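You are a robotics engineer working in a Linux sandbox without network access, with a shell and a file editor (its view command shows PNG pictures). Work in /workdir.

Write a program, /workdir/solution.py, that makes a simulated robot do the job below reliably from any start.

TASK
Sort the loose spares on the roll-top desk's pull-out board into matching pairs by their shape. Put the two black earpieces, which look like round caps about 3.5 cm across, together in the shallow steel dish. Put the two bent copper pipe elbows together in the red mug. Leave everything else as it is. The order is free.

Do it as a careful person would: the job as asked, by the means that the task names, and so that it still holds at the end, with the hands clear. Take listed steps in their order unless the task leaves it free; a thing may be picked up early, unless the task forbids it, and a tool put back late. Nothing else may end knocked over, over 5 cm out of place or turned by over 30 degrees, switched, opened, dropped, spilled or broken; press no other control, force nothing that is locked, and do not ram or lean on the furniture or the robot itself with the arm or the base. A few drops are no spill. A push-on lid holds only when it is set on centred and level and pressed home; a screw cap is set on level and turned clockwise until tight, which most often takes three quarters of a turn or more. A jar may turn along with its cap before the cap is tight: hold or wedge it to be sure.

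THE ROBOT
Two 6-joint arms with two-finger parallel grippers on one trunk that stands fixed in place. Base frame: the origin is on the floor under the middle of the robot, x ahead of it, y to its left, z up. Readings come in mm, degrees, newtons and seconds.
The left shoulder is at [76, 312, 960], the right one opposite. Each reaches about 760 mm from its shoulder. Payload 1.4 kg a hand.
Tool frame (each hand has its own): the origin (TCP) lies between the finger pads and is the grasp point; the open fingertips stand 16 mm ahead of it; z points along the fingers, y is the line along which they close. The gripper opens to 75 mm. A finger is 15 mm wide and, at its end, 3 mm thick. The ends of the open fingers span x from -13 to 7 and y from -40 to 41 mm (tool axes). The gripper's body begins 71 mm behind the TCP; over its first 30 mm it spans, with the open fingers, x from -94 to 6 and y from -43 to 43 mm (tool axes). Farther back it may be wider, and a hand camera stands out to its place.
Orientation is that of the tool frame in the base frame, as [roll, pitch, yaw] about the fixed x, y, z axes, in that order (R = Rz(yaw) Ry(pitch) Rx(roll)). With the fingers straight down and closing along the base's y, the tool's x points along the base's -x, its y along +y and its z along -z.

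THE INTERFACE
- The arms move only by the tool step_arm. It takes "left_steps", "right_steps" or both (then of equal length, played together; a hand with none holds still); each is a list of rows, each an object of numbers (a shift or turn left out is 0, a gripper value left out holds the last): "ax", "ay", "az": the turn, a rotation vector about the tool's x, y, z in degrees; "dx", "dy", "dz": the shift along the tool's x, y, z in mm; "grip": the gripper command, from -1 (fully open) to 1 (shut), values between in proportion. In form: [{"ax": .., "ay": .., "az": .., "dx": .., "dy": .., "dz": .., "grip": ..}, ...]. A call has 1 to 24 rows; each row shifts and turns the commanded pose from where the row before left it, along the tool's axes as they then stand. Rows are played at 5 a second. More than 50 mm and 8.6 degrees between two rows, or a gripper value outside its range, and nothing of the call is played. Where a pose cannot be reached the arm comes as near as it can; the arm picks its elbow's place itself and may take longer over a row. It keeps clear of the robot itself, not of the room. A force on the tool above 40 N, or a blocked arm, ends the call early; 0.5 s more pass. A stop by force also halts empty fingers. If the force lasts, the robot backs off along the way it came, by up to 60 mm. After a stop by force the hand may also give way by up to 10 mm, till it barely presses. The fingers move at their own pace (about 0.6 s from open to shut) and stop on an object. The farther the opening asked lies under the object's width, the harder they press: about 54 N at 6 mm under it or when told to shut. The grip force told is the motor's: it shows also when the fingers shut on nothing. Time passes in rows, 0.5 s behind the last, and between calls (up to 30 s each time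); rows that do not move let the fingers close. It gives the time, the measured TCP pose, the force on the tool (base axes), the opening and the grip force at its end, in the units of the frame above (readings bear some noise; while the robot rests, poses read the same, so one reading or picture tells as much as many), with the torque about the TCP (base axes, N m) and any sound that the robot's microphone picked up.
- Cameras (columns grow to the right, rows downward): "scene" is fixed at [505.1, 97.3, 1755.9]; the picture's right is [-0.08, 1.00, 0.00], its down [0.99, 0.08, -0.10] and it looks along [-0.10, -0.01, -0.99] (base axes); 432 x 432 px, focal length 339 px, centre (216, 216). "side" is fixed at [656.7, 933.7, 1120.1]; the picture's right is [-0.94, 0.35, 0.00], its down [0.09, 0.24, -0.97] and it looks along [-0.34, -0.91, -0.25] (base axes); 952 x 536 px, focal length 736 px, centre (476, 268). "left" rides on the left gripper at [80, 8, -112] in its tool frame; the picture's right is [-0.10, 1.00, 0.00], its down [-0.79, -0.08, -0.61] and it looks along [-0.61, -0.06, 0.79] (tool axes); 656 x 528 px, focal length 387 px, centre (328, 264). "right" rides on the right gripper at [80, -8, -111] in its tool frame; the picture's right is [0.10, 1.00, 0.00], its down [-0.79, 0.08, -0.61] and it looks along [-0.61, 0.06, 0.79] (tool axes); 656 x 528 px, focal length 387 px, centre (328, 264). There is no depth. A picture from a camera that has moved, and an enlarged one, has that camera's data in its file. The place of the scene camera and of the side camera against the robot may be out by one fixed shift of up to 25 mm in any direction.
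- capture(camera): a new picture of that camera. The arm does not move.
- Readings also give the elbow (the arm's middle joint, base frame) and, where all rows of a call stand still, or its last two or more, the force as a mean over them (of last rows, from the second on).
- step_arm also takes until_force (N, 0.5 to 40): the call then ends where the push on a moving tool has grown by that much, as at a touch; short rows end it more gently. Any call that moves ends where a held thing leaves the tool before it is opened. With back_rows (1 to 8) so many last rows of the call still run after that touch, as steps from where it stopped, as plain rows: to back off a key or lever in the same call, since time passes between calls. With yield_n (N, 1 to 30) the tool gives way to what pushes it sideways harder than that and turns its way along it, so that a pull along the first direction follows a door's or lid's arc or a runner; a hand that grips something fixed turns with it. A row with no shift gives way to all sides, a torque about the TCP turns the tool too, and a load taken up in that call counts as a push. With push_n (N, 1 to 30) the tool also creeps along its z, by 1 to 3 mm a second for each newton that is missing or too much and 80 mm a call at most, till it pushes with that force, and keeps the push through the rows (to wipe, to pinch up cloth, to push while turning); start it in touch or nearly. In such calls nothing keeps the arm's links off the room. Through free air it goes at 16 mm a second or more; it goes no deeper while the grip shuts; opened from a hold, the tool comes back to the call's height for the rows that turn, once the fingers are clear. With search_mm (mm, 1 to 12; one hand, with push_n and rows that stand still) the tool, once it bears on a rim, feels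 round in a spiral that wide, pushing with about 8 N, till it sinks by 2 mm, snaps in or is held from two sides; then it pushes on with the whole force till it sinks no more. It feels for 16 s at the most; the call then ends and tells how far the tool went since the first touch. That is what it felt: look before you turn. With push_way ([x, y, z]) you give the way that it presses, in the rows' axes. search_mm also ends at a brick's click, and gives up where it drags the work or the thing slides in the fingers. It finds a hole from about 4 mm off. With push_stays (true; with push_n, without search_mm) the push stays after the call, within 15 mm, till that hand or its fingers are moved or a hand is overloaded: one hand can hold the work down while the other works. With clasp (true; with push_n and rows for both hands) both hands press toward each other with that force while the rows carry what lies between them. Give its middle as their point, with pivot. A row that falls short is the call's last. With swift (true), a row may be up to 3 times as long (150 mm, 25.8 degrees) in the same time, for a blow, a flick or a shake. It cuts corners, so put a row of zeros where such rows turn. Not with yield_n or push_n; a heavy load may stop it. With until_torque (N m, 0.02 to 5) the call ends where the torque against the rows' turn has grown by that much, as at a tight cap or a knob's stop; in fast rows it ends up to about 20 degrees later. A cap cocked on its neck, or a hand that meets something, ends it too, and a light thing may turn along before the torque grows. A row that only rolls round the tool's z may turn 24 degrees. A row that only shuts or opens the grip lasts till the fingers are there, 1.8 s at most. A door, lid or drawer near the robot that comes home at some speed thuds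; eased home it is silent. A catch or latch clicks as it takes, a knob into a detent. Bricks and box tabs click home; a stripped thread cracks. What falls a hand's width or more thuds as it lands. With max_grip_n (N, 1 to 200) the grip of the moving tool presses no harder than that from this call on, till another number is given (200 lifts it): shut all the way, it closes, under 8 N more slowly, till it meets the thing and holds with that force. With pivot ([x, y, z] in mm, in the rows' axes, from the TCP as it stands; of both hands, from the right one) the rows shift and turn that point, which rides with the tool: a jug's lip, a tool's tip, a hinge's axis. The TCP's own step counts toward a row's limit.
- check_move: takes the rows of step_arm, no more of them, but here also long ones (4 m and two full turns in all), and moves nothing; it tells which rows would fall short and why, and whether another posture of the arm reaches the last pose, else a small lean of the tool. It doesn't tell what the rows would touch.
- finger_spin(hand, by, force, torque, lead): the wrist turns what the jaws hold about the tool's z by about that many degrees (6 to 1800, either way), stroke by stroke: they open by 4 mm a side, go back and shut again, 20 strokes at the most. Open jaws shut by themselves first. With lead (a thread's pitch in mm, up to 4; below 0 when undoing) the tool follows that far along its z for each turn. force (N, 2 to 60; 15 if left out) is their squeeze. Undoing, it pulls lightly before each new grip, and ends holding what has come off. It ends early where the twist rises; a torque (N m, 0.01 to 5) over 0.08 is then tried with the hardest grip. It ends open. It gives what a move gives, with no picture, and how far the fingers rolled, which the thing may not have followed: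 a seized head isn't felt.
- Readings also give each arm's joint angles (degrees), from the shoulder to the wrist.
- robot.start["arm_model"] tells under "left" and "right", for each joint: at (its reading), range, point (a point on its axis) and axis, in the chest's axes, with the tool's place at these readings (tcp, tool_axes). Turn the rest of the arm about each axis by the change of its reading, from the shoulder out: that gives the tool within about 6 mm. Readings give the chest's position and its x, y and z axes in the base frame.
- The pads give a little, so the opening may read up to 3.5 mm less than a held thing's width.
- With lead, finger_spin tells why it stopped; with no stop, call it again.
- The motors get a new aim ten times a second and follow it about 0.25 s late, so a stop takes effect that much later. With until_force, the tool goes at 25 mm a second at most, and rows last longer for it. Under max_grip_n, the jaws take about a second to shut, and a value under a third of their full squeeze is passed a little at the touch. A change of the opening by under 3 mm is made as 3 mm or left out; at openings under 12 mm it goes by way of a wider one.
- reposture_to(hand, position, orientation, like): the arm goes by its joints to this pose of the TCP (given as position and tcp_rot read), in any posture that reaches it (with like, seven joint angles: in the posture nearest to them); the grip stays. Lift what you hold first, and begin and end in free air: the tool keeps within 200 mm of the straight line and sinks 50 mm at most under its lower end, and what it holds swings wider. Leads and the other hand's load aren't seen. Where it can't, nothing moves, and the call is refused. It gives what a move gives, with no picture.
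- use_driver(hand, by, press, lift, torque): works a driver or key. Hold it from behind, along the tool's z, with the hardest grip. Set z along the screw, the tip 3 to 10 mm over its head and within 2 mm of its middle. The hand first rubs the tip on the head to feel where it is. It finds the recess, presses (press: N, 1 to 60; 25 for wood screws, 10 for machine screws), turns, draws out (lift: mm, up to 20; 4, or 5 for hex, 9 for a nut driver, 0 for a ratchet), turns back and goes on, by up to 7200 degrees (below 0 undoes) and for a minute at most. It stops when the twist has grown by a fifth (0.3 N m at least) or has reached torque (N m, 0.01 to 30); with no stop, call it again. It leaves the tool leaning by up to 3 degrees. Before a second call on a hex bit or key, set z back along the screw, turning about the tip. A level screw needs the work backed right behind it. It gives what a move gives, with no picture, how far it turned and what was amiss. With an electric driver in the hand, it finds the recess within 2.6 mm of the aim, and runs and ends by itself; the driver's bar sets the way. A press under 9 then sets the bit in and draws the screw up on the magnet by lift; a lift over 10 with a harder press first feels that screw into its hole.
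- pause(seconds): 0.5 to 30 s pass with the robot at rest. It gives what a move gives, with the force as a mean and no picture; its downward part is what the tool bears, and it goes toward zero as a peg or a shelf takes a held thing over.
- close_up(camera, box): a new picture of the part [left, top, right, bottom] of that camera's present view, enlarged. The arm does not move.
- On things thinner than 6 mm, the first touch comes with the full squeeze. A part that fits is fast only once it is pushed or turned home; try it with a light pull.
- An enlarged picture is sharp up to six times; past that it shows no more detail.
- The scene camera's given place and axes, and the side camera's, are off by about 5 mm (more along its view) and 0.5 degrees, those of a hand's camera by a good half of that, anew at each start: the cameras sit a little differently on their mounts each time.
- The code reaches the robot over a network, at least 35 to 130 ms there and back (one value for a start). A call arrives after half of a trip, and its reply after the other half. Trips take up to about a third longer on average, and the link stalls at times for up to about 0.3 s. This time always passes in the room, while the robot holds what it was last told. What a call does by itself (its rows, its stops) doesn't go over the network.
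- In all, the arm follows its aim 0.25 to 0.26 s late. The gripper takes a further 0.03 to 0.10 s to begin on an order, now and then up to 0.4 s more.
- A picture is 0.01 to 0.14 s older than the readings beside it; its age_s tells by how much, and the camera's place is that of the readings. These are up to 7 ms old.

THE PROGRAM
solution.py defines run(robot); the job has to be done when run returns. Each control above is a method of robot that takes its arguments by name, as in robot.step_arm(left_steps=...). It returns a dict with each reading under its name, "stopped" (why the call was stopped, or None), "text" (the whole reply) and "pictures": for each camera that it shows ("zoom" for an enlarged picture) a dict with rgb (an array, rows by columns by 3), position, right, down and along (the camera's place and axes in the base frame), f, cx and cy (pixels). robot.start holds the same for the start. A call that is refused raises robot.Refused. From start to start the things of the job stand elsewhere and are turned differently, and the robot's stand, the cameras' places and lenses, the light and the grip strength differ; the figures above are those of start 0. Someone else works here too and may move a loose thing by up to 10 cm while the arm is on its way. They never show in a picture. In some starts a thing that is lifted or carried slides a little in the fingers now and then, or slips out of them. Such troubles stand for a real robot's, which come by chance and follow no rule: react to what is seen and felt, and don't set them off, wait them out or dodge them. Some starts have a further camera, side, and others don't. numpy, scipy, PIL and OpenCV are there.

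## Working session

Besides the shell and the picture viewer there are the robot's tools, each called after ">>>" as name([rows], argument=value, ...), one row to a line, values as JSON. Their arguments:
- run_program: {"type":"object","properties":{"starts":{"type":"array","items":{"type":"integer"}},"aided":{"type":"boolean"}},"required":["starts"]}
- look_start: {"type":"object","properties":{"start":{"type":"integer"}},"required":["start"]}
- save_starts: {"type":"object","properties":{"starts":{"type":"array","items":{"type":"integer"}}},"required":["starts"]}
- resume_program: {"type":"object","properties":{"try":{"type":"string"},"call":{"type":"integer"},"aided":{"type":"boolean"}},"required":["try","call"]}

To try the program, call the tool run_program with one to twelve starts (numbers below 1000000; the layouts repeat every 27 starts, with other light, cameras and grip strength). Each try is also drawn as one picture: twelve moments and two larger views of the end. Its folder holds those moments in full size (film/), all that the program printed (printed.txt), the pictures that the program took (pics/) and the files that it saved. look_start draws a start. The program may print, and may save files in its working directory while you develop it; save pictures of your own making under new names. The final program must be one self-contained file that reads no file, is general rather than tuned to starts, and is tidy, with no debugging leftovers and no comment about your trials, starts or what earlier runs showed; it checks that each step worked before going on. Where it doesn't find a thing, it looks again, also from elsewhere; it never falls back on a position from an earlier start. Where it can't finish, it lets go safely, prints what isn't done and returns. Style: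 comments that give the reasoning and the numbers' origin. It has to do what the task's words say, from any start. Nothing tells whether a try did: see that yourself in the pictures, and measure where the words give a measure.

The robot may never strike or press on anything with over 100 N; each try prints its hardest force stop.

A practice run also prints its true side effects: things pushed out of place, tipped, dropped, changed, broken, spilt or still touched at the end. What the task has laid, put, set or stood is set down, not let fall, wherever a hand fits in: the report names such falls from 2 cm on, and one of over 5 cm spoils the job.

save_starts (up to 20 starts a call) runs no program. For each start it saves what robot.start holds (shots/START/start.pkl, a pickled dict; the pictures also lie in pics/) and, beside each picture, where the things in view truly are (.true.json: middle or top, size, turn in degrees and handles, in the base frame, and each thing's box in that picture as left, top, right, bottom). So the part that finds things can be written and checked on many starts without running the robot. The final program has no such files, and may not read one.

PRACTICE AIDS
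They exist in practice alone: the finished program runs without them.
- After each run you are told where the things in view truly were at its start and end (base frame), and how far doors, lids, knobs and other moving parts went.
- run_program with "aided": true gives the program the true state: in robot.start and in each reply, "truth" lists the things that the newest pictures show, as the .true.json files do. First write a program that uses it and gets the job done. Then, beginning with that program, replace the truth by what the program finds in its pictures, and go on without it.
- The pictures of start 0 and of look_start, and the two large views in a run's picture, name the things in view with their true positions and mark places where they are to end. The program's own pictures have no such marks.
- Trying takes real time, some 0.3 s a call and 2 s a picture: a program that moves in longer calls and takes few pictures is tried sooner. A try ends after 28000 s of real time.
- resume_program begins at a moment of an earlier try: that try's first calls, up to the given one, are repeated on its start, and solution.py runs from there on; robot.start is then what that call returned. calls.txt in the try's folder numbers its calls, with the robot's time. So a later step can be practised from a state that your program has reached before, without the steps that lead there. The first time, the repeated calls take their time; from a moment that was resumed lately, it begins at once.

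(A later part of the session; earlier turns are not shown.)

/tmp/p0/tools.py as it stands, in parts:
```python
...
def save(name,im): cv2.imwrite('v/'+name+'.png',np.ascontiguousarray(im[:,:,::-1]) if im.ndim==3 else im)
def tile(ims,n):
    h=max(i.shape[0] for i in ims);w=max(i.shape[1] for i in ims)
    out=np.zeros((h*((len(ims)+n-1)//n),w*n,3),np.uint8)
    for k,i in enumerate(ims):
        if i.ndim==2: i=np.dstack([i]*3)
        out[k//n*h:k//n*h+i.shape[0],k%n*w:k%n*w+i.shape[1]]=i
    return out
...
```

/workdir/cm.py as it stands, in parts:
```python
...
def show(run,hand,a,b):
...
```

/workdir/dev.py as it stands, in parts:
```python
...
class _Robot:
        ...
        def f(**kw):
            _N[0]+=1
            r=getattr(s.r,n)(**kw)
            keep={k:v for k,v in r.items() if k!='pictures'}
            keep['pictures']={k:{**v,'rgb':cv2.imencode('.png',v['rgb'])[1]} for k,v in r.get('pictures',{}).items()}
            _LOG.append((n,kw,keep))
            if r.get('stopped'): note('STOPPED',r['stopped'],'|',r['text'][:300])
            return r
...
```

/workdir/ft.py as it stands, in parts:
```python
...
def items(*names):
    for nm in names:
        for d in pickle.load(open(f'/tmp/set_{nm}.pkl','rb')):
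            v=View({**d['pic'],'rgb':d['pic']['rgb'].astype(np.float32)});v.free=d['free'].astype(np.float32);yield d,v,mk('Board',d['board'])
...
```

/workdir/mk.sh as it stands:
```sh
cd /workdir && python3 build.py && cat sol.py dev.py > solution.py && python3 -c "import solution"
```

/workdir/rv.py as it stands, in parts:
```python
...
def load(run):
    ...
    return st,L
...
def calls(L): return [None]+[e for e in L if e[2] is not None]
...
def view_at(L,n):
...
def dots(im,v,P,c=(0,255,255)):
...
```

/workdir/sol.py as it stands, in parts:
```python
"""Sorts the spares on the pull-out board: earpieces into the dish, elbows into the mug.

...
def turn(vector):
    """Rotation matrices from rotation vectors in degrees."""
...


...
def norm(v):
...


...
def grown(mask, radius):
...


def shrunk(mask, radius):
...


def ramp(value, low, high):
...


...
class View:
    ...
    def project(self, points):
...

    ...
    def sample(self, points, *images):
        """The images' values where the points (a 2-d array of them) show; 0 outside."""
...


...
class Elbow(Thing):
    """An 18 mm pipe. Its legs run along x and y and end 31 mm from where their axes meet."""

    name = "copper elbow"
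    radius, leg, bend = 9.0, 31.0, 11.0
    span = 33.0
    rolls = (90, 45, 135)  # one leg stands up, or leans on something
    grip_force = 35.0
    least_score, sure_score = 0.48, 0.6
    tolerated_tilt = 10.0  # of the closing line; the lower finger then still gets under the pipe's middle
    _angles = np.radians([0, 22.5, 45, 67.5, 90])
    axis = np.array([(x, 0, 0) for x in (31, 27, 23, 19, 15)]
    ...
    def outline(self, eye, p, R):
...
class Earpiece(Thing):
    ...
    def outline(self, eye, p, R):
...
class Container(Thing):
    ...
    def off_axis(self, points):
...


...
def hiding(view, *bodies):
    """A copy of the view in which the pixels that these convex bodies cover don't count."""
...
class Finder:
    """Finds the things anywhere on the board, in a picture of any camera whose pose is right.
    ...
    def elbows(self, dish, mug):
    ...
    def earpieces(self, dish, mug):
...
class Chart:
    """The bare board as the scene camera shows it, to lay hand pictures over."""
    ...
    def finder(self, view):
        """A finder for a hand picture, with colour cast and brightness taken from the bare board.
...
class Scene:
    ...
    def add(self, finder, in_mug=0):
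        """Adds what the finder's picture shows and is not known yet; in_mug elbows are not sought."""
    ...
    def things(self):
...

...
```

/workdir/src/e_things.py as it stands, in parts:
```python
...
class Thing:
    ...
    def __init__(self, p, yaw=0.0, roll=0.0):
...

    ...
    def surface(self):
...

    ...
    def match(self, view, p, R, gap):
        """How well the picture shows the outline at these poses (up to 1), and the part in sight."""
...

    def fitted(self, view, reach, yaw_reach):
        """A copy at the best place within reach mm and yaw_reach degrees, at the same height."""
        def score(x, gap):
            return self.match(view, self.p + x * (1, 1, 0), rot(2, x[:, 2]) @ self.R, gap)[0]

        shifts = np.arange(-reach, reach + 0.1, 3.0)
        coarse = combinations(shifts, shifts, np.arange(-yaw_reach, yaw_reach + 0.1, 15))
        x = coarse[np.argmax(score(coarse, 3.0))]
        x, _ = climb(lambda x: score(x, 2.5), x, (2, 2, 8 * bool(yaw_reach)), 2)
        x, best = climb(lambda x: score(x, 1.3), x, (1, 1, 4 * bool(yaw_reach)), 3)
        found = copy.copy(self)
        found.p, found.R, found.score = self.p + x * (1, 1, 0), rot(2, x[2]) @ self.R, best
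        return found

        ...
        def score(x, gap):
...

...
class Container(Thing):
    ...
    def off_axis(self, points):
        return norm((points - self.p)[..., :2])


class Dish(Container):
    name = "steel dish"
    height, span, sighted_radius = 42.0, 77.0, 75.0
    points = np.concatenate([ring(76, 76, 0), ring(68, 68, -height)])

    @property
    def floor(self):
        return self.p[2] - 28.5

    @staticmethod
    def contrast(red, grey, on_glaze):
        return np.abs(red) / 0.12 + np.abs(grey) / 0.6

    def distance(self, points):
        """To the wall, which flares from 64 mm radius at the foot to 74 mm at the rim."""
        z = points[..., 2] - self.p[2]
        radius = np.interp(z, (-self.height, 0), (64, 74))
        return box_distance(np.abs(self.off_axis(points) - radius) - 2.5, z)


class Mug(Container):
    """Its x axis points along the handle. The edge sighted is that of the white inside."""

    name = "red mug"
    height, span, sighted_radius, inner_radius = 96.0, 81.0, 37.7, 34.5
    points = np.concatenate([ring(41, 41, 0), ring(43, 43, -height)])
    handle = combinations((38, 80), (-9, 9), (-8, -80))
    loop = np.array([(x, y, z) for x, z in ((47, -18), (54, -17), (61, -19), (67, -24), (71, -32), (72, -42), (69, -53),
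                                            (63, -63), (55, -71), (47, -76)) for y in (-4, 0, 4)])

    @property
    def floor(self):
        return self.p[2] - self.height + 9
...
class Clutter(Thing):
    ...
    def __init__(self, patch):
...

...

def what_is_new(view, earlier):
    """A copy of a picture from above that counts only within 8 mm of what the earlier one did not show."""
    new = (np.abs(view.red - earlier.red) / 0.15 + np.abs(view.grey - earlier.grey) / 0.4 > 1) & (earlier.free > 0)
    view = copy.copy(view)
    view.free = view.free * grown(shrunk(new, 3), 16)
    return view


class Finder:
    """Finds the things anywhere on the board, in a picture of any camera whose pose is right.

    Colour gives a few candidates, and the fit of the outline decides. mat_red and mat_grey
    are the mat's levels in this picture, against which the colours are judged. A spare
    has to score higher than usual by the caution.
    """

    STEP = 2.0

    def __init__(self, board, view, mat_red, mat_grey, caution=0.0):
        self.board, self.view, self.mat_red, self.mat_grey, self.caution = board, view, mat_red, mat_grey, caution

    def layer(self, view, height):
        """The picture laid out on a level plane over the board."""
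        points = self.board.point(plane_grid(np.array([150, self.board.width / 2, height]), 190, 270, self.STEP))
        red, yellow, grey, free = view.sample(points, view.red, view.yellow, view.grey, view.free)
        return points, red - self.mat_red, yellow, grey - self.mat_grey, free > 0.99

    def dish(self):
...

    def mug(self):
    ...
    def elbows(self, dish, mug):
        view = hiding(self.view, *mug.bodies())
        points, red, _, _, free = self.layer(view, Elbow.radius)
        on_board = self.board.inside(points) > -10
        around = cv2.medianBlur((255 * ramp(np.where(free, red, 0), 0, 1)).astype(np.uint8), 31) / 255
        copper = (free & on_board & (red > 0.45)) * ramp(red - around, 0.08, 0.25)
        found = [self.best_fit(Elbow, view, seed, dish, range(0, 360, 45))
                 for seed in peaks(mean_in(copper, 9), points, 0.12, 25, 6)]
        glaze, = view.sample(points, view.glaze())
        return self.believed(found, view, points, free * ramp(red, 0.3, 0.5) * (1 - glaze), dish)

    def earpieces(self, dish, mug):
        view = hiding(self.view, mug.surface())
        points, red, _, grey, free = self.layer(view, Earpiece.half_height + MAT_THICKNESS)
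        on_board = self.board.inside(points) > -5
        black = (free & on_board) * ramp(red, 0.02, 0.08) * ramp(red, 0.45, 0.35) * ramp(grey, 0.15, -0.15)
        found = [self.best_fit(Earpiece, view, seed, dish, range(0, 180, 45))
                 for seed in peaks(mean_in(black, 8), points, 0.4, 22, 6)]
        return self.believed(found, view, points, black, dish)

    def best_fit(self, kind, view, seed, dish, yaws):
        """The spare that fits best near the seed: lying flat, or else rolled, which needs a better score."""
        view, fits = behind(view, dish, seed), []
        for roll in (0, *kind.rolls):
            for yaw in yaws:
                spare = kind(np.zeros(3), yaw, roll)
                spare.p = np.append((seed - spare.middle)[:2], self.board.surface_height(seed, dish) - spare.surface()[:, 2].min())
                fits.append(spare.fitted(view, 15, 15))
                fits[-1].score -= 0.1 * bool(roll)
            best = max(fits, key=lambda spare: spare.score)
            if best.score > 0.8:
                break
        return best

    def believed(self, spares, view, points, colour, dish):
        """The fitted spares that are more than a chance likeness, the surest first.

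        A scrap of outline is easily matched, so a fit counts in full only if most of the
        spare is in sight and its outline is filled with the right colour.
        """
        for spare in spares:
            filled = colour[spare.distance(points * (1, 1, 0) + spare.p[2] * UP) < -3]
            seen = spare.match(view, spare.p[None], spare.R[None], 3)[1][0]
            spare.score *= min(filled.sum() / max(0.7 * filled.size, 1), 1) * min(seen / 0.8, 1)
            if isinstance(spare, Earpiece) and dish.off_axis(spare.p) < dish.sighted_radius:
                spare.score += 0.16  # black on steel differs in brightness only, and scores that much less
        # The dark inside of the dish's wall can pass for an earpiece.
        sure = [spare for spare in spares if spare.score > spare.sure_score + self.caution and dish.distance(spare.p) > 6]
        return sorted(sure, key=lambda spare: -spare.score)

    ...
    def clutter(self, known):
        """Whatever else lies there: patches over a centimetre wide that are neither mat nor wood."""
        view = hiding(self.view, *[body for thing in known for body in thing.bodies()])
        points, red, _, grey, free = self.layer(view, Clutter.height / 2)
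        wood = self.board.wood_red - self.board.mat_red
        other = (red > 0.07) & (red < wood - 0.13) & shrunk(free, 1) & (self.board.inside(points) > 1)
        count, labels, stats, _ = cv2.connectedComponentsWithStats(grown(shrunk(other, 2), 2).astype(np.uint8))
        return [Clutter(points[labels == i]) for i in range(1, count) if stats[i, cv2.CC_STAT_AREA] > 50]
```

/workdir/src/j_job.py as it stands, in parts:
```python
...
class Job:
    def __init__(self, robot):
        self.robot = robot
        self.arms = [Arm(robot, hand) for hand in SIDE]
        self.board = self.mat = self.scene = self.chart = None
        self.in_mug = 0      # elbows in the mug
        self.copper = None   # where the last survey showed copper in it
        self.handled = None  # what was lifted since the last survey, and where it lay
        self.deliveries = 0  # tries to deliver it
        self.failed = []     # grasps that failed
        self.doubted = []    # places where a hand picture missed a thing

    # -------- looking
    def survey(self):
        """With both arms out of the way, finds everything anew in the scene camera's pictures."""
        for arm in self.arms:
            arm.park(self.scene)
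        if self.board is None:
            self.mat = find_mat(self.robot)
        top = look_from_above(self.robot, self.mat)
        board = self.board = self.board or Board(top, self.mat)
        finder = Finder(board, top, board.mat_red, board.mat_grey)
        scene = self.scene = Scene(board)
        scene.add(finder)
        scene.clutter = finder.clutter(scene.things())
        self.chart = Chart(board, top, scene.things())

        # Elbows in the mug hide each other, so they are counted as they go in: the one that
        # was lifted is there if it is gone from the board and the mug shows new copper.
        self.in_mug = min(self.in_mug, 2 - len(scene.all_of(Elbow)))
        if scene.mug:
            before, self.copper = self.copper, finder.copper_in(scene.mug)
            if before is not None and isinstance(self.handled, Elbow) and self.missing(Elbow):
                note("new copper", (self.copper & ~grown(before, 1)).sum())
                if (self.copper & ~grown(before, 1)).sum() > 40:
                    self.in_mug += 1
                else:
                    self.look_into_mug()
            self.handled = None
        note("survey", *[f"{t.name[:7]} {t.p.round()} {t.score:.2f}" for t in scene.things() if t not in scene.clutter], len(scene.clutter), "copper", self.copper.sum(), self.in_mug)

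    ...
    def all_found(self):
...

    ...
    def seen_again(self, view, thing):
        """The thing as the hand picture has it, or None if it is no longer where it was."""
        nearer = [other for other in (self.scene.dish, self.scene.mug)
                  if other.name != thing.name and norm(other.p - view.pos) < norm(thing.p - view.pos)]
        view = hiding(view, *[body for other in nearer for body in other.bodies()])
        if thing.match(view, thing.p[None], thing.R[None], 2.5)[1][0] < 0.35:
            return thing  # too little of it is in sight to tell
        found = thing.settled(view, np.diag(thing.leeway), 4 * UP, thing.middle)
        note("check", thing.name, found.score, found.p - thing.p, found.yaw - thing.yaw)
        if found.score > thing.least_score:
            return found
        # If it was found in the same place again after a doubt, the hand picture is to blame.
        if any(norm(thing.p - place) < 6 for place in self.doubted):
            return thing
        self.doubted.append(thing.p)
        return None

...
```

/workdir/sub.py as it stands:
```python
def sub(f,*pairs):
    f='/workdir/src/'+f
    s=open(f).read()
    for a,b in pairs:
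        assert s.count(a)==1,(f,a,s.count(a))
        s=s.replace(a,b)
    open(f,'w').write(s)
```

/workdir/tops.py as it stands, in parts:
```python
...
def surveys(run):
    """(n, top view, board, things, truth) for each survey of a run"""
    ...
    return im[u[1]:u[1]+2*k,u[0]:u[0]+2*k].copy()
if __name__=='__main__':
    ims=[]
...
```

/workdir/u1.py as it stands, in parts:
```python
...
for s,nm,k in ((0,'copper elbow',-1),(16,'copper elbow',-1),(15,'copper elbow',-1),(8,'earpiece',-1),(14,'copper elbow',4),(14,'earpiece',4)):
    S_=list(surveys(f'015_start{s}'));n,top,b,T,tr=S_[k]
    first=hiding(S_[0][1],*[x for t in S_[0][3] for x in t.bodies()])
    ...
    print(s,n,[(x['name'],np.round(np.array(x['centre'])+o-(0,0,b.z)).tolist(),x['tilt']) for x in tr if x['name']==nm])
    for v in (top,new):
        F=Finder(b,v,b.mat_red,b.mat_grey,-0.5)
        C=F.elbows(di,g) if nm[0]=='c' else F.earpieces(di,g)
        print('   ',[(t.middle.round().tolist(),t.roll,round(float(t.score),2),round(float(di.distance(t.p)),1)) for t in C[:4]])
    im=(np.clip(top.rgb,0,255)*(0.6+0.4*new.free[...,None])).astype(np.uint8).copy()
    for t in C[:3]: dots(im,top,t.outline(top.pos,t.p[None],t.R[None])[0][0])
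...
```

View /workdir/v/a.png

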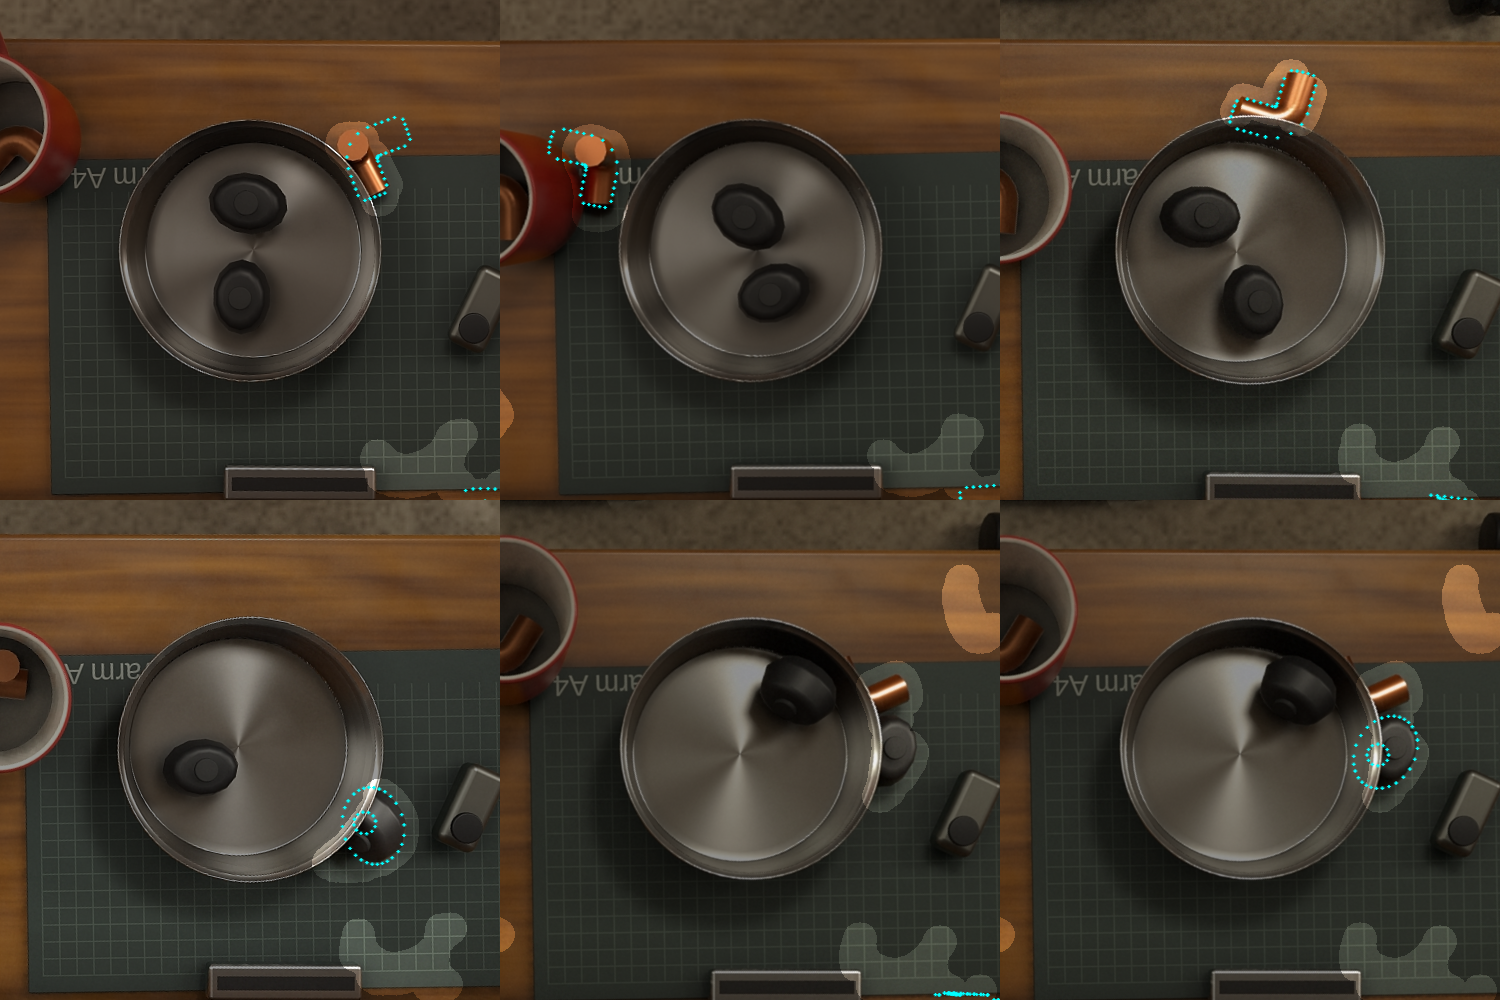

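```bash
cd /workdir && cat > u3.py <<'E'
from tops import *
from multiprocessing import Pool
def one(a):
    s,nm=a;run=f'015_start{s}';st,L=load(run);S_=list(surveys(run));n,top,b,T,tr=S_[-1]
    di=[t for t in T if isinstance(t,Dish)][0];g=[t for t in T if isinstance(t,Mug)][0]
    o=di.p-[x for x in tr if 'dish' in x['name']][0]['centre']
    P=[np.array(x['centre'])+o for x in tr if x['name']==nm];P=[p for p in P if g.off_axis(p)>45 and di.off_axis(p)>65][0]
    ch=Chart(b,top,T);ims=[];out=[]
    for e in L:
        if e[0]=='look' and e[1]['n']>n:
            v,k=view_at(L,e[1]['n']);F=ch.finder(v);F.caution=-0.5
            C=F.elbows(di,g) if nm[0]=='c' else F.earpieces(di,g)
            t=[c for c in C if norm((c.middle-P)[:2])<20];f=[c for c in C if norm((c.middle-P)[:2])>30]
            im=v.rgb.copy()
            if t: dots(im,v,t[0].outline(v.pos,t[0].p[None],t[0].R[None])[0][0])
            u=np.clip(v.project(P).round().astype(int),0,v.size);im=np.pad(im,((75,75),(75,75),(0,0)))[u[1]:u[1]+150,u[0]:u[0]+150].copy()
            cv2.putText(im,'%d %.2f r%d f%.2f'%(e[1]['n'],t[0].score if t else 0,t[0].roll if t else -1,f[0].score if f else 0),(2,12),0,0.4,(255,255,0),1);ims.append(im)
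    return (ims+[0*ims[0]]*10)[:10]
if __name__=='__main__':
    with Pool(2) as P: R=P.map(one,[(0,'copper elbow'),(16,'copper elbow'),(15,'copper elbow'),(8,'earpiece')])
    save('a',tile(sum(R,[]),10))
E
time python3 u3.py
```

```text
real	1m27.121s
user	2m28.617s
sys	0m3.619s
```

View /workdir/v/a.png

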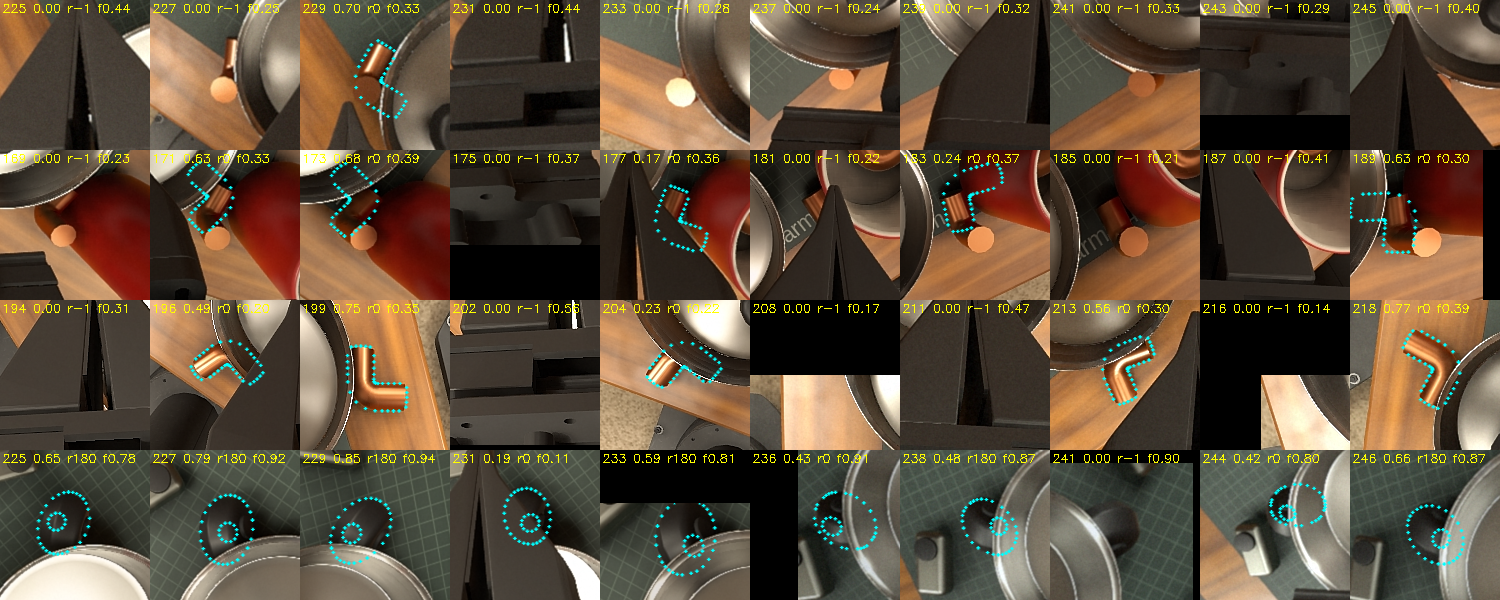

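```bash
cd /workdir && python3 - <<'E'
from sub import sub
sub('e_things.py',
('''def what_is_new(view, earlier):
    """A copy of a picture from above that counts only within 8 mm of what the earlier one did not show."""
    new = (np.abs(view.red - earlier.red) / 0.15 + np.abs(view.grey - earlier.grey) / 0.4 > 1) & (earlier.free > 0)
    view = copy.copy(view)
    view.free = view.free * grown(shrunk(new, 3), 16)
    return view
''','''def what_is_new(view, earlier):
    """Where a picture from above has become redder or darker, as it does where a spare has landed."""
    change = np.maximum(view.red - earlier.red, 0) / 0.15 + np.maximum(earlier.grey - view.grey, 0) / 0.4
    return grown(shrunk(change * earlier.free > 1, 3), 8)
'''),
('''    has to score higher than usual by the caution.
''','''    has to score higher than usual by the caution, and to lie in the pixels of the focus.
'''),
('''    def __init__(self, board, view, mat_red, mat_grey, caution=0.0):
        self.board, self.view, self.mat_red, self.mat_grey, self.caution = board, view, mat_red, mat_grey, caution
''','''    def __init__(self, board, view, mat_red, mat_grey, caution=0.0, focus=True):
        self.board, self.view, self.mat_red, self.mat_grey = board, view, mat_red, mat_grey
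        self.wood, self.caution, self.focus = board.wood_red - board.mat_red, caution, focus
'''),
('view.sample(points, view.red, view.yellow, view.grey, view.free)','view.sample(points, view.red, view.yellow, view.grey, view.free * self.focus)'),
('ramp(np.where(free, red, 0), 0, 1)','ramp(np.where(free, red, self.wood), 0, 1)'),
('''        wood = self.board.wood_red - self.board.mat_red
''',''),
('(red < wood - 0.13)','(red < self.wood - 0.13)'),
('self.best_fit(Elbow, view, seed, dish, ','self.best_fit(Elbow, view, seed, dish, mug, '),
('self.best_fit(Earpiece, view, seed, dish, ','self.best_fit(Earpiece, view, seed, dish, mug, '),
('def best_fit(self, kind, view, seed, dish, yaws)','def best_fit(self, kind, view, seed, dish, mug, yaws)'),
('''                fits[-1].score -= 0.1 * bool(roll)
''','''                fits[-1].score -= 0.1 * bool(roll) + 0.05 * max(dish.cuts(fits[-1]) - 4, mug.cuts(fits[-1]) - 4, 0)
'''),
('''        return norm((points - self.p)[..., :2])
''','''        return norm((points - self.p)[..., :2])

    def cuts(self, spare):
        """How far the spare would reach through the wall at its foot."""
        beyond = self.off_axis(spare.surface()) - self.foot_radius
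        return min(beyond.max(), -beyond.min())
'''),
('height, span, sighted_radius = 42.0, 77.0, 75.0','height, span, sighted_radius, foot_radius = 42.0, 77.0, 75.0, 66.0'),
('height, span, sighted_radius, inner_radius = 96.0, 81.0, 37.7, 34.5','height, span, sighted_radius, foot_radius, inner_radius = 96.0, 81.0, 37.7, 40.0, 34.5'),
)
E
sh mk.sh; sed -i 's/for v in (top,new):/for v in (True,new):/; s/F=Finder(b,v,b.mat_red,b.mat_grey,-0.5)/F=Finder(b,top,b.mat_red,b.mat_grey,-0.5,v)/; s/new.free\[/new[/' u1.py; python3 u1.py; cp v/a.png v/b.png; python3 u3.py
```

```text
0 223 [('copper elbow', [463.0, 101.0, 44.0], 90), ('copper elbow', [460.0, -100.0, 39.0], 3)]
    [([467.0, 104.0, 764.0], 90, 0.62, 11.2), ([663.0, 256.0, 759.0], 135, 0.34, 192.0), ([605.0, 246.0, 753.0], 0, 0.33, 150.2), ([400.0, 251.0, 761.0], 90, 0.33, 165.8)]
    [([467.0, 104.0, 764.0], 90, 0.61, 11.2)]
16 167 [('copper elbow', [474.0, -107.0, 43.0], 90), ('copper elbow', [495.0, -167.0, 38.0], 3)]
    [([472.0, -108.0, 764.0], 90, 0.61, 39.7), ([637.0, 168.0, 764.0], 90, 0.39, 144.1), ([610.0, 193.0, 753.0], 0, 0.37, 150.2), ([671.0, 207.0, 761.0], 90, 0.33, 207.6)]
    [([472.0, -108.0, 764.0], 90, 0.61, 39.7)]
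15 192 [('copper elbow', [445.0, 62.0, 30.0], 0), ('copper elbow', [501.0, -106.0, 39.0], 3)]
    [([448.0, 65.0, 770.0], 0, 0.52, 11.3), ([623.0, 244.0, 770.0], 0, 0.37, 147.1), ([419.0, 242.0, 778.0], 90, 0.32, 156.4), ([673.0, 252.0, 778.0], 90, 0.31, 180.1)]
    [([448.0, 65.0, 770.0], 0, 0.42, 11.1)]
8 223 [('earpiece', [551.0, 54.0, 50.0], 0), ('earpiece', [585.0, 154.0, 43.0], 62)]
    [([551.0, 54.0, 779.0], 0, 0.88, 40.9), ([585.0, 156.0, 765.0], 180, 0.67, 21.0), ([556.0, 50.0, 779.0], 180, 0.58, 34.5), ([586.0, 199.0, 765.0], 0, 0.28, 59.9)]
    [([585.0, 156.0, 765.0], 180, 0.66, 21.0)]
14 128 [('copper elbow', [528.0, 106.0, 33.0], 0), ('copper elbow', [504.0, -112.0, 39.0], 3)]
    [([530.0, 104.0, 749.0], 0, 0.33, 6.0), ([699.0, 236.0, 754.0], 90, 0.11, 182.8)]
    [([530.0, 104.0, 749.0], 0, 0.28, 6.0)]
14 128 [('earpiece', [567.0, 119.0, 36.0], 0), ('earpiece', [535.0, 60.0, 56.0], 70)]
    [([549.0, 52.0, 766.0], 180, 0.74, 38.5), ([535.0, 106.0, 766.0], 0, 0.41, 9.2), ([521.0, 96.0, 750.0], 0, 0.39, 11.6)]
    [([567.0, 116.0, 753.0], 180, 0.51, 15.6)]
```

View /workdir/v/a.png

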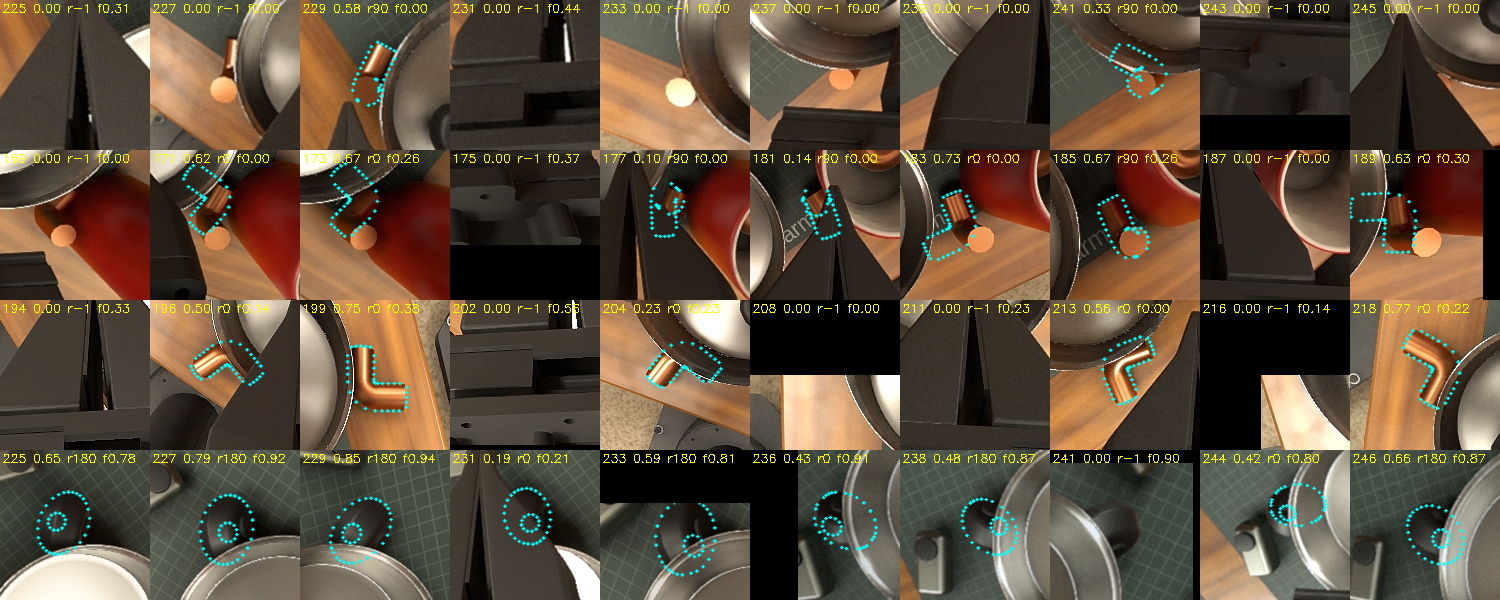

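```bash
cd /workdir && python3 - <<'E'
from sub import sub
sub('j_job.py',
('''        self.in_mug = 0      # elbows in the mug
''','''        self.first = None    # the first picture from above, without the things
        self.in_mug = 0      # elbows in the mug
'''),
('''        self.chart = Chart(board, top, scene.things())
''','''        self.chart = Chart(board, top, scene.things())
        self.first = self.first or hiding(top, *self.chart.bodies)
'''),
('''            self.handled = None
''','''            self.handled = None
        if not self.all_found() and len(self.failed) < 4:
            # A spare that fell may lie half hidden. Where the board was bare before, a poorer likeness will do.
            scene.add(Finder(board, top, board.mat_red, board.mat_grey, -0.25, what_is_new(top, self.first)), self.in_mug)
'''))
E
sh mk.sh; cat > hh.py <<'E'
from rv import *
for tag in sys.argv[1:]:
  for d in sorted(glob.glob(f'runs/{tag}_*'),key=lambda d:int(d.split('start')[1])):
    st,L=load(d[5:]);C=calls(L);out=[];b=[e[1]['board'] for e in L if e[0]=='scene'][0]
    looks=[e[1] for e in L if e[0]=='look']
    for a,c in zip(looks,looks[1:]):
        if a['load'] and c['load'] and norm(a['pose'][0]-c['pose'][0])>50:
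            p,R=a['pose'];P=[p]
            for i in range(a['n']+1,c['n']):
                for r in C[i][1].get(a['hand']+'_steps',[]):
                    p=p+R@[r.get(k,0) for k in('dx','dy','dz')];R=R@turn([r.get(k,0) for k in('ax','ay','az')]);P.append(p)
            P=np.array(P);out.append('%s%s@%d %d/%d(%d)'%(a['load'][0][:2],a['hand'][0],a['n'],P[:,2].max()-b['z'],P[:,2].mean()-b['z'],len(P)))
    print(d[5:],*out)
E
python3 hh.py 014 015; python3 ft5.py 013 014
```

```text
014_start13 col@26 177/143(28) cor@67 166/125(22) eal@95 104/91(16) eal@131 103/88(17)
014_start15 cor@53 159/126(22) eal@82 103/92(18) eal@110 102/91(20)
014_start16 col@25 147/98(28) cor@79 182/134(20) eal@111 88/74(16) eal@139 87/71(19)
014_start19 col@36 160/106(31) cor@74 208/156(26) eal@101 98/88(15) eal@132 100/85(17)
014_start23 col@24 143/99(27) cor@58 175/141(25) eal@92 93/81(14) eal@119 116/93(21)
014_start25 col@26 148/103(27) cor@70 166/123(19) eal@98 94/82(14) eal@129 91/78(18)
014_start34 col@25 138/91(27) cor@58 205/151(25) eal@93 91/81(18) eal@120 94/84(18)
014_start36 col@25 172/110(29) cor@58 180/135(21) eal@89 100/88(17) eal@116 97/85(16)
014_start40 col@26 157/102(22) cor@60 152/119(17) eal@89 100/85(14) eal@116 104/91(19)
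014_start42 col@26 149/98(29) cor@59 163/121(16) eal@85 101/87(15) eal@116 97/83(18)
014_start50 col@26 141/96(28) cor@63 176/144(25) eal@91 91/82(18) eal@121 96/80(18)
014_start52 col@25 149/100(28) cor@60 258/190(34) eal@90 93/82(16) eal@116 118/94(21)
015_start0 cor@84 252/186(33) eal@140 97/88(11) eal@175 206/143(27) eal@207 98/82(19)
015_start2 col@25 151/103(31) cor@59 104/79(8) cor@87 123/90(9) eal@137 101/90(18) eal@160 118/97(17)
015_start4 col@24 80/67(12) col@52 92/78(12) col@75 173/142(27) cor@112 203/166(35) eal@163 98/89(12) eal@186 175/125(23) eal@217 97/88(18)
015_start6 col@26 62/57(8) col@49 80/68(11) col@72 168/110(27) cor@107 169/123(18) eal@162 105/91(12) eal@187 99/87(16) eal@215 97/88(15)
015_start8 col@24 173/110(28) cor@127 171/142(27) eal@155 120/102(15) eal@184 203/139(13) eal@207 104/90(18)
015_start11 col@25 152/126(23) cor@74 177/132(19) col@116 171/132(21) eal@142 97/88(18) eal@165 106/92(19)
015_start14 cor@55 175/145(28) eal@87 98/86(16) eal@115 99/87(15) eal@363 94/82(17)
015_start15 col@45 113/80(18) cor@71 168/142(24) eal@98 99/86(9) eal@122 98/88(10) eal@147 99/86(15) eal@174 100/85(20)
015_start16 col@25 134/95(25) cor@76 179/133(17) eal@104 93/83(14) eal@127 97/79(15) eal@151 207/144(24)
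015_start20 col@27 120/86(19) cor@100 154/111(22) cor@132 158/130(26) eal@166 93/81(16) eal@190 95/84(15) eal@215 207/140(25)
015_start22 cor@76 258/193(36) eal@127 92/84(13) eal@151 100/85(15) eal@178 131/103(19)
015_start26 col@24 174/111(28) eal@98 123/106(17) eal@127 121/103(15) eal@155 93/83(14)
copper elbow 81 [('0.00', '15:37 r-1'), ('0.59', '15:71 r0'), ('0.61', '15:129 r0'), ('0.61', '15:100 r0'), ('0.68', '15:59 r0'), ('0.72', '19:25 r0'), ('0.72', '19:41 r0'), ('0.73', '18:41 r0'), ('0.73', '18:10 r0'), ('0.74', '19:53 r0')] [0.73, 0.81] 
   false [('0.57', '15:37 r0'), ('0.56', '15:37 r0'), ('0.56', '25:60 r90'), ('0.55', '15:10 r90'), ('0.54', '15:10 r90')]
earpiece 176 [('0.75', '36:42 r0'), ('0.76', '36:10 r0'), ('0.77', '36:74 r0'), ('0.80', '11:102 r0'), ('0.80', '12:10 r0'), ('0.80', '12:74 r0'), ('0.81', '12:44 r0'), ('0.81', '11:41 r0'), ('0.81', '11:10 r0'), ('0.81', '12:103 r180')] [0.82, 0.87] 
   false [('0.47', '23:43 r0'), ('0.46', '23:98 r0'), ('0.46', '21:42 r0'), ('0.46', '23:40 r0'), ('0.46', '23:10 r0')]
earpiece* 70 [('0.86', '50:137 r180'), ('0.88', '16:136 r180'), ('0.89', '15:129 r180'), ('0.90', '52:106 r0'), ('0.90', '52:132 r0'), ('0.90', '13:147 r0'), ('0.91', '17:142 r180'), ('0.91', '16:158 r180'), ('0.92', '23:108 r180'), ('0.92', '21:129 r180')] [0.91, 0.97] 
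   false [('0.45', '36:132 r180'), ('0.20', '18:41 r180'), ('0.19', '21:129 r0'), ('0.19', '42:106 r0'), ('0.18', '18:10 r0')]
```

View /workdir/v/a.png

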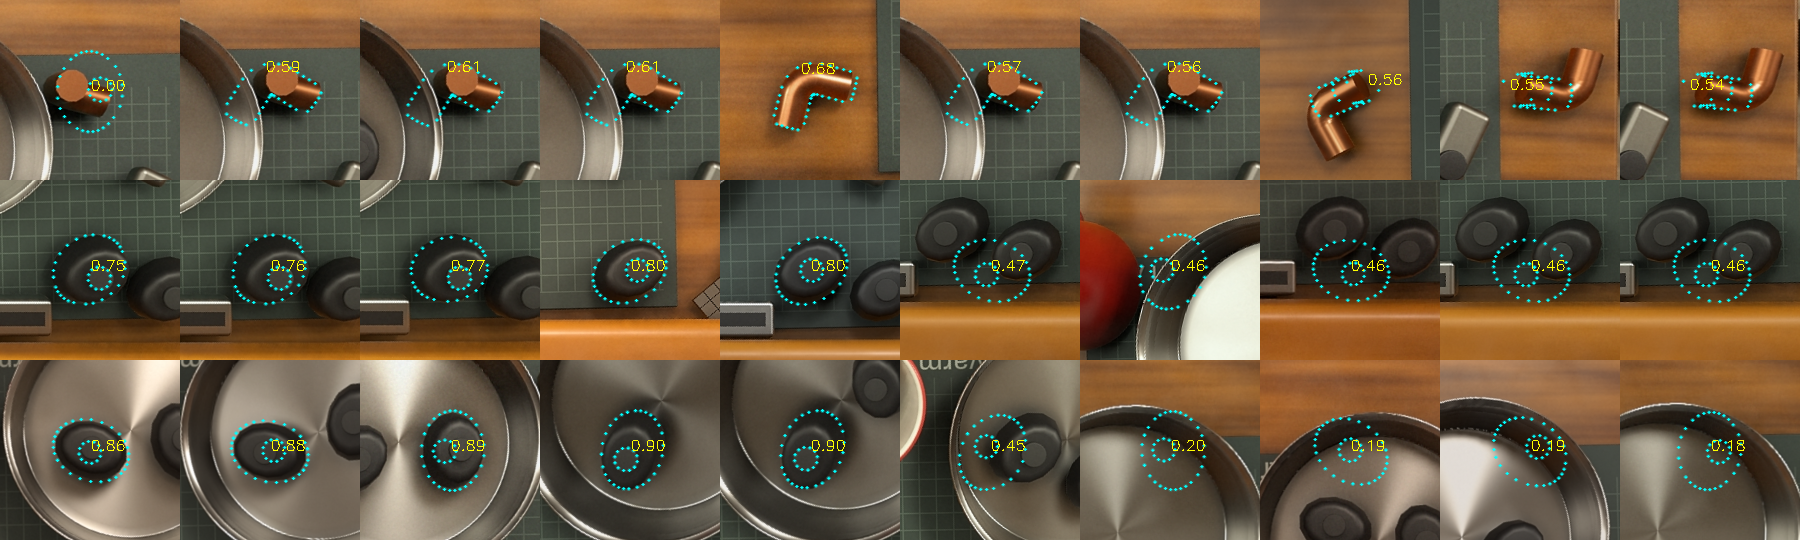

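```bash
cd /workdir && cat > u4.py <<'E'
from ft import *
for d,v,b in items('014'):
    if d['run']=='014_start15' and d['n'] in (37,71):
        F=Finder(b,v,b.mat_red,b.mat_grey,-0.4);di=F.dish();g=F.mug();o=di.p-[x for x in d['truth'] if 'dish' in x['name']][0]['centre']
        print([(np.array(x['centre'])+o,x['tilt']) for x in d['truth'] if 'elbow' in x['name']],di.p,g.p)
        bf=F.best_fit
        def f(kind,view,seed,*a):
            r=bf(kind,view,seed,*a);print('seed',seed,r.middle,r.roll,r.score,di.cuts(r));return r
        F.best_fit=f
        print([(t.middle,t.roll,t.score) for t in F.elbows(di,g)])
E
python3 u4.py
```

```text
[(array([498.93, 136.21, 803.5 ]), 90), (array([ 592.93, -148.79,  790.5 ]), 0)] [530.93  39.21 805.5 ] [ 499.6  -107.32  856.5 ]
seed [494.31 145.46 769.5 ] [499.84 129.51 772.5 ] 0 0.7890802992707159 -0.935167463475878
seed [ 588.92 -146.99  769.5 ] [ 588.05 -150.67  769.5 ] 0 0.7431958128905131 -104.0715582094347
seed [412.85 257.85 769.5 ] [419.43 242.09 777.5 ] 90 0.3079212339129299 -149.79687217315424
seed [ 577.03 -124.94  769.5 ] [ 586.21 -150.92  775.16] 135 0.5924912946091758 -104.98865473873593
seed [502.2  121.42 769.5 ] [499.91 129.47 772.5 ] 0 0.7881829204118768 -0.8770710561125696
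seed [ 600.82 -169.05  769.5 ] [ 588.2  -150.72  769.5 ] 0 0.7430182894070942 -104.16472415095163
[(array([ 588.05, -150.67,  769.5 ]), 0, 0.7431958128905131), (array([ 588.2 , -150.72,  769.5 ]), 0, 0.7430182894070942), (array([ 586.21, -150.92,  775.16]), 135, 0.5924912946091758), (array([499.84, 129.51, 772.5 ]), 0, np.float32(0.56993)), (array([499.91, 129.47, 772.5 ]), 0, np.float32(0.5624562)), (array([419.43, 242.09, 777.5 ]), 90, 0.3079212339129299)]
[(array([498.85, 136.14, 803.5 ]), 90), (array([ 496.85, -106.86,  799.5 ]), 3)] [530.85  39.14 805.5 ] [ 499.6  -107.32  856.5 ]
seed [494.3  143.46 769.5 ] [500.08 130.26 772.5 ] 0 0.7929645011769259 -1.6228408261569882
seed [410.85 257.86 769.5 ] [419.43 242.1  777.5 ] 90 0.30139902601747404 -149.82953933743164
seed [506.41 165.4  769.5 ] [496.74 152.77 772.5 ] 0 0.5051311657363031 -25.9159840399918
seed [658.86 260.68 769.5 ] [660.41 242.46 777.5 ] 90 0.3251172936831911 -150.51248794121318
[(array([500.08, 130.26, 772.5 ]), 0, np.float32(0.585142)), (array([496.74, 152.77, 772.5 ]), 0, np.float32(0.43990368)), (array([419.43, 242.1 , 777.5 ]), 90, 0.30139902601747404)]
```

```bash
cd /workdir && python3 - <<'E'
from sub import sub
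sub('e_things.py',
('''        """The spare that fits best near the seed: lying flat, or else rolled, which needs a better score."""
''','''        """The spare that fits best near the seed: lying flat, or else rolled, which needs a better score.

        A scrap of outline is easily matched, so a fit counts in full only if most of it is in sight.
        """
'''),
('''                fits.append(spare.fitted(view, 15, 15))
                fits[-1].score -= 0.1 * bool(roll) + 0.05 * max(dish.cuts(fits[-1]) - 4, mug.cuts(fits[-1]) - 4, 0)
''','''                spare = spare.fitted(view, 15, 15)
                spare.score *= min(spare.in_sight(view) / 0.85, 1)
                spare.score -= 0.1 * bool(roll) + 0.05 * max(dish.cuts(spare) - 4, mug.cuts(spare) - 4, 0)
                fits.append(spare)
'''),
('''    def believed(self, spares, view, points, colour, dish):
        """The fitted spares that are more than a chance likeness, the surest first.

        A scrap of outline is easily matched, so a fit counts in full only if most of the
        spare is in sight and its outline is filled with the right colour.
        """
''','''    def believed(self, spares, points, colour, dish):
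        """The fitted spares that are more than a chance likeness and filled with the right colour, the surest first."""
'''),
('''            seen = spare.match(view, spare.p[None], spare.R[None], 3)[1][0]
            spare.score *= min(filled.sum() / max(0.7 * filled.size, 1), 1) * min(seen / 0.8, 1)
''','''            spare.score *= min(filled.sum() / max(0.7 * filled.size, 1), 1)
'''),
('self.believed(found, view, points, free','self.believed(found, points, free'),
('self.believed(found, view, points, black','self.believed(found, points, black'),
('''    def fitted(self, view, reach, yaw_reach):''','''    def in_sight(self, view):
        return self.match(view, self.p[None], self.R[None], 2.5)[1][0]

    def fitted(self, view, reach, yaw_reach):'''),
)
sub('j_job.py',('thing.match(view, thing.p[None], thing.R[None], 2.5)[1][0] < 0.35','thing.in_sight(view) < 0.35'))
E
sh mk.sh; python3 ft5.py 013 014; cp v/a.png v/c.png; python3 u1.py; cp v/a.png v/b.png; python3 u3.py
```

```text
copper elbow 81 [('0.68', '15:59 r0'), ('0.72', '19:25 r0'), ('0.72', '19:41 r0'), ('0.73', '18:41 r0'), ('0.73', '18:10 r0'), ('0.74', '19:53 r0'), ('0.74', '19:10 r0'), ('0.74', '19:10 r0'), ('0.74', '14:44 r0'), ('0.74', '15:44 r0')] [0.74, 0.81] 
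   false [('0.56', '25:60 r90'), ('0.55', '15:10 r90'), ('0.54', '15:10 r90'), ('0.51', '42:10 r0'), ('0.48', '17:142 r0')]
earpiece 176 [('0.75', '36:42 r0'), ('0.76', '36:10 r0'), ('0.77', '36:74 r0'), ('0.80', '11:102 r0'), ('0.80', '12:10 r0'), ('0.80', '12:74 r0'), ('0.81', '12:44 r0'), ('0.81', '11:41 r0'), ('0.81', '11:10 r0'), ('0.81', '12:103 r180')] [0.82, 0.87] 
   false [('0.47', '23:43 r0'), ('0.46', '21:42 r0'), ('0.46', '23:40 r0'), ('0.46', '23:10 r0'), ('0.45', '23:10 r0')]
earpiece* 70 [('0.86', '50:137 r180'), ('0.88', '16:136 r180'), ('0.89', '15:129 r180'), ('0.90', '52:106 r0'), ('0.90', '52:132 r0'), ('0.90', '13:147 r0'), ('0.91', '17:142 r180'), ('0.91', '16:158 r180'), ('0.92', '23:108 r180'), ('0.92', '21:129 r180')] [0.91, 0.97] 
   false [('0.45', '36:132 r180'), ('0.20', '18:41 r180'), ('0.19', '21:129 r0'), ('0.19', '42:106 r0'), ('0.18', '18:10 r0')]
0 223 [('copper elbow', [463.0, 101.0, 44.0], 90), ('copper elbow', [460.0, -100.0, 39.0], 3)]
    [([467.0, 104.0, 764.0], 90, 0.49, 11.2), ([663.0, 256.0, 759.0], 135, 0.34, 192.0), ([605.0, 246.0, 753.0], 0, 0.33, 150.2), ([400.0, 251.0, 761.0], 90, 0.33, 165.8)]
    [([467.0, 104.0, 764.0], 90, 0.48, 11.2)]
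16 167 [('copper elbow', [474.0, -107.0, 43.0], 90), ('copper elbow', [495.0, -167.0, 38.0], 3)]
    [([472.0, -108.0, 764.0], 90, 0.58, 39.7), ([637.0, 168.0, 764.0], 90, 0.39, 144.1), ([610.0, 193.0, 753.0], 0, 0.37, 150.2), ([671.0, 207.0, 761.0], 90, 0.33, 207.6)]
    [([472.0, -108.0, 764.0], 90, 0.58, 39.7)]
15 192 [('copper elbow', [445.0, 62.0, 30.0], 0), ('copper elbow', [501.0, -106.0, 39.0], 3)]
    [([448.0, 65.0, 770.0], 0, 0.44, 11.3), ([623.0, 244.0, 770.0], 0, 0.37, 147.1), ([419.0, 242.0, 778.0], 90, 0.32, 156.4), ([673.0, 252.0, 778.0], 90, 0.31, 180.1)]
    [([448.0, 65.0, 770.0], 0, 0.36, 11.1)]
8 223 [('earpiece', [551.0, 54.0, 50.0], 0), ('earpiece', [585.0, 154.0, 43.0], 62)]
    [([551.0, 54.0, 779.0], 0, 0.88, 40.9), ([556.0, 50.0, 779.0], 180, 0.58, 34.5), ([585.0, 156.0, 765.0], 180, 0.46, 21.0), ([586.0, 199.0, 765.0], 0, 0.28, 59.9)]
    [([585.0, 156.0, 765.0], 180, 0.45, 21.0)]
14 128 [('copper elbow', [528.0, 106.0, 33.0], 0), ('copper elbow', [504.0, -112.0, 39.0], 3)]
    [([534.0, 115.0, 757.0], 90, 0.48, 14.4), ([530.0, 104.0, 749.0], 0, 0.15, 6.0), ([699.0, 236.0, 754.0], 90, 0.11, 182.8)]
    [([534.0, 115.0, 757.0], 90, 0.48, 14.4), ([530.0, 104.0, 749.0], 0, 0.13, 6.0)]
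14 128 [('earpiece', [567.0, 119.0, 36.0], 0), ('earpiece', [535.0, 60.0, 56.0], 70)]
    [([549.0, 52.0, 766.0], 180, 0.74, 38.5), ([535.0, 106.0, 766.0], 0, 0.41, 9.2), ([522.0, 102.0, 750.0], 0, 0.18, 16.6)]
    [([567.0, 116.0, 753.0], 180, 0.32, 15.6)]
```

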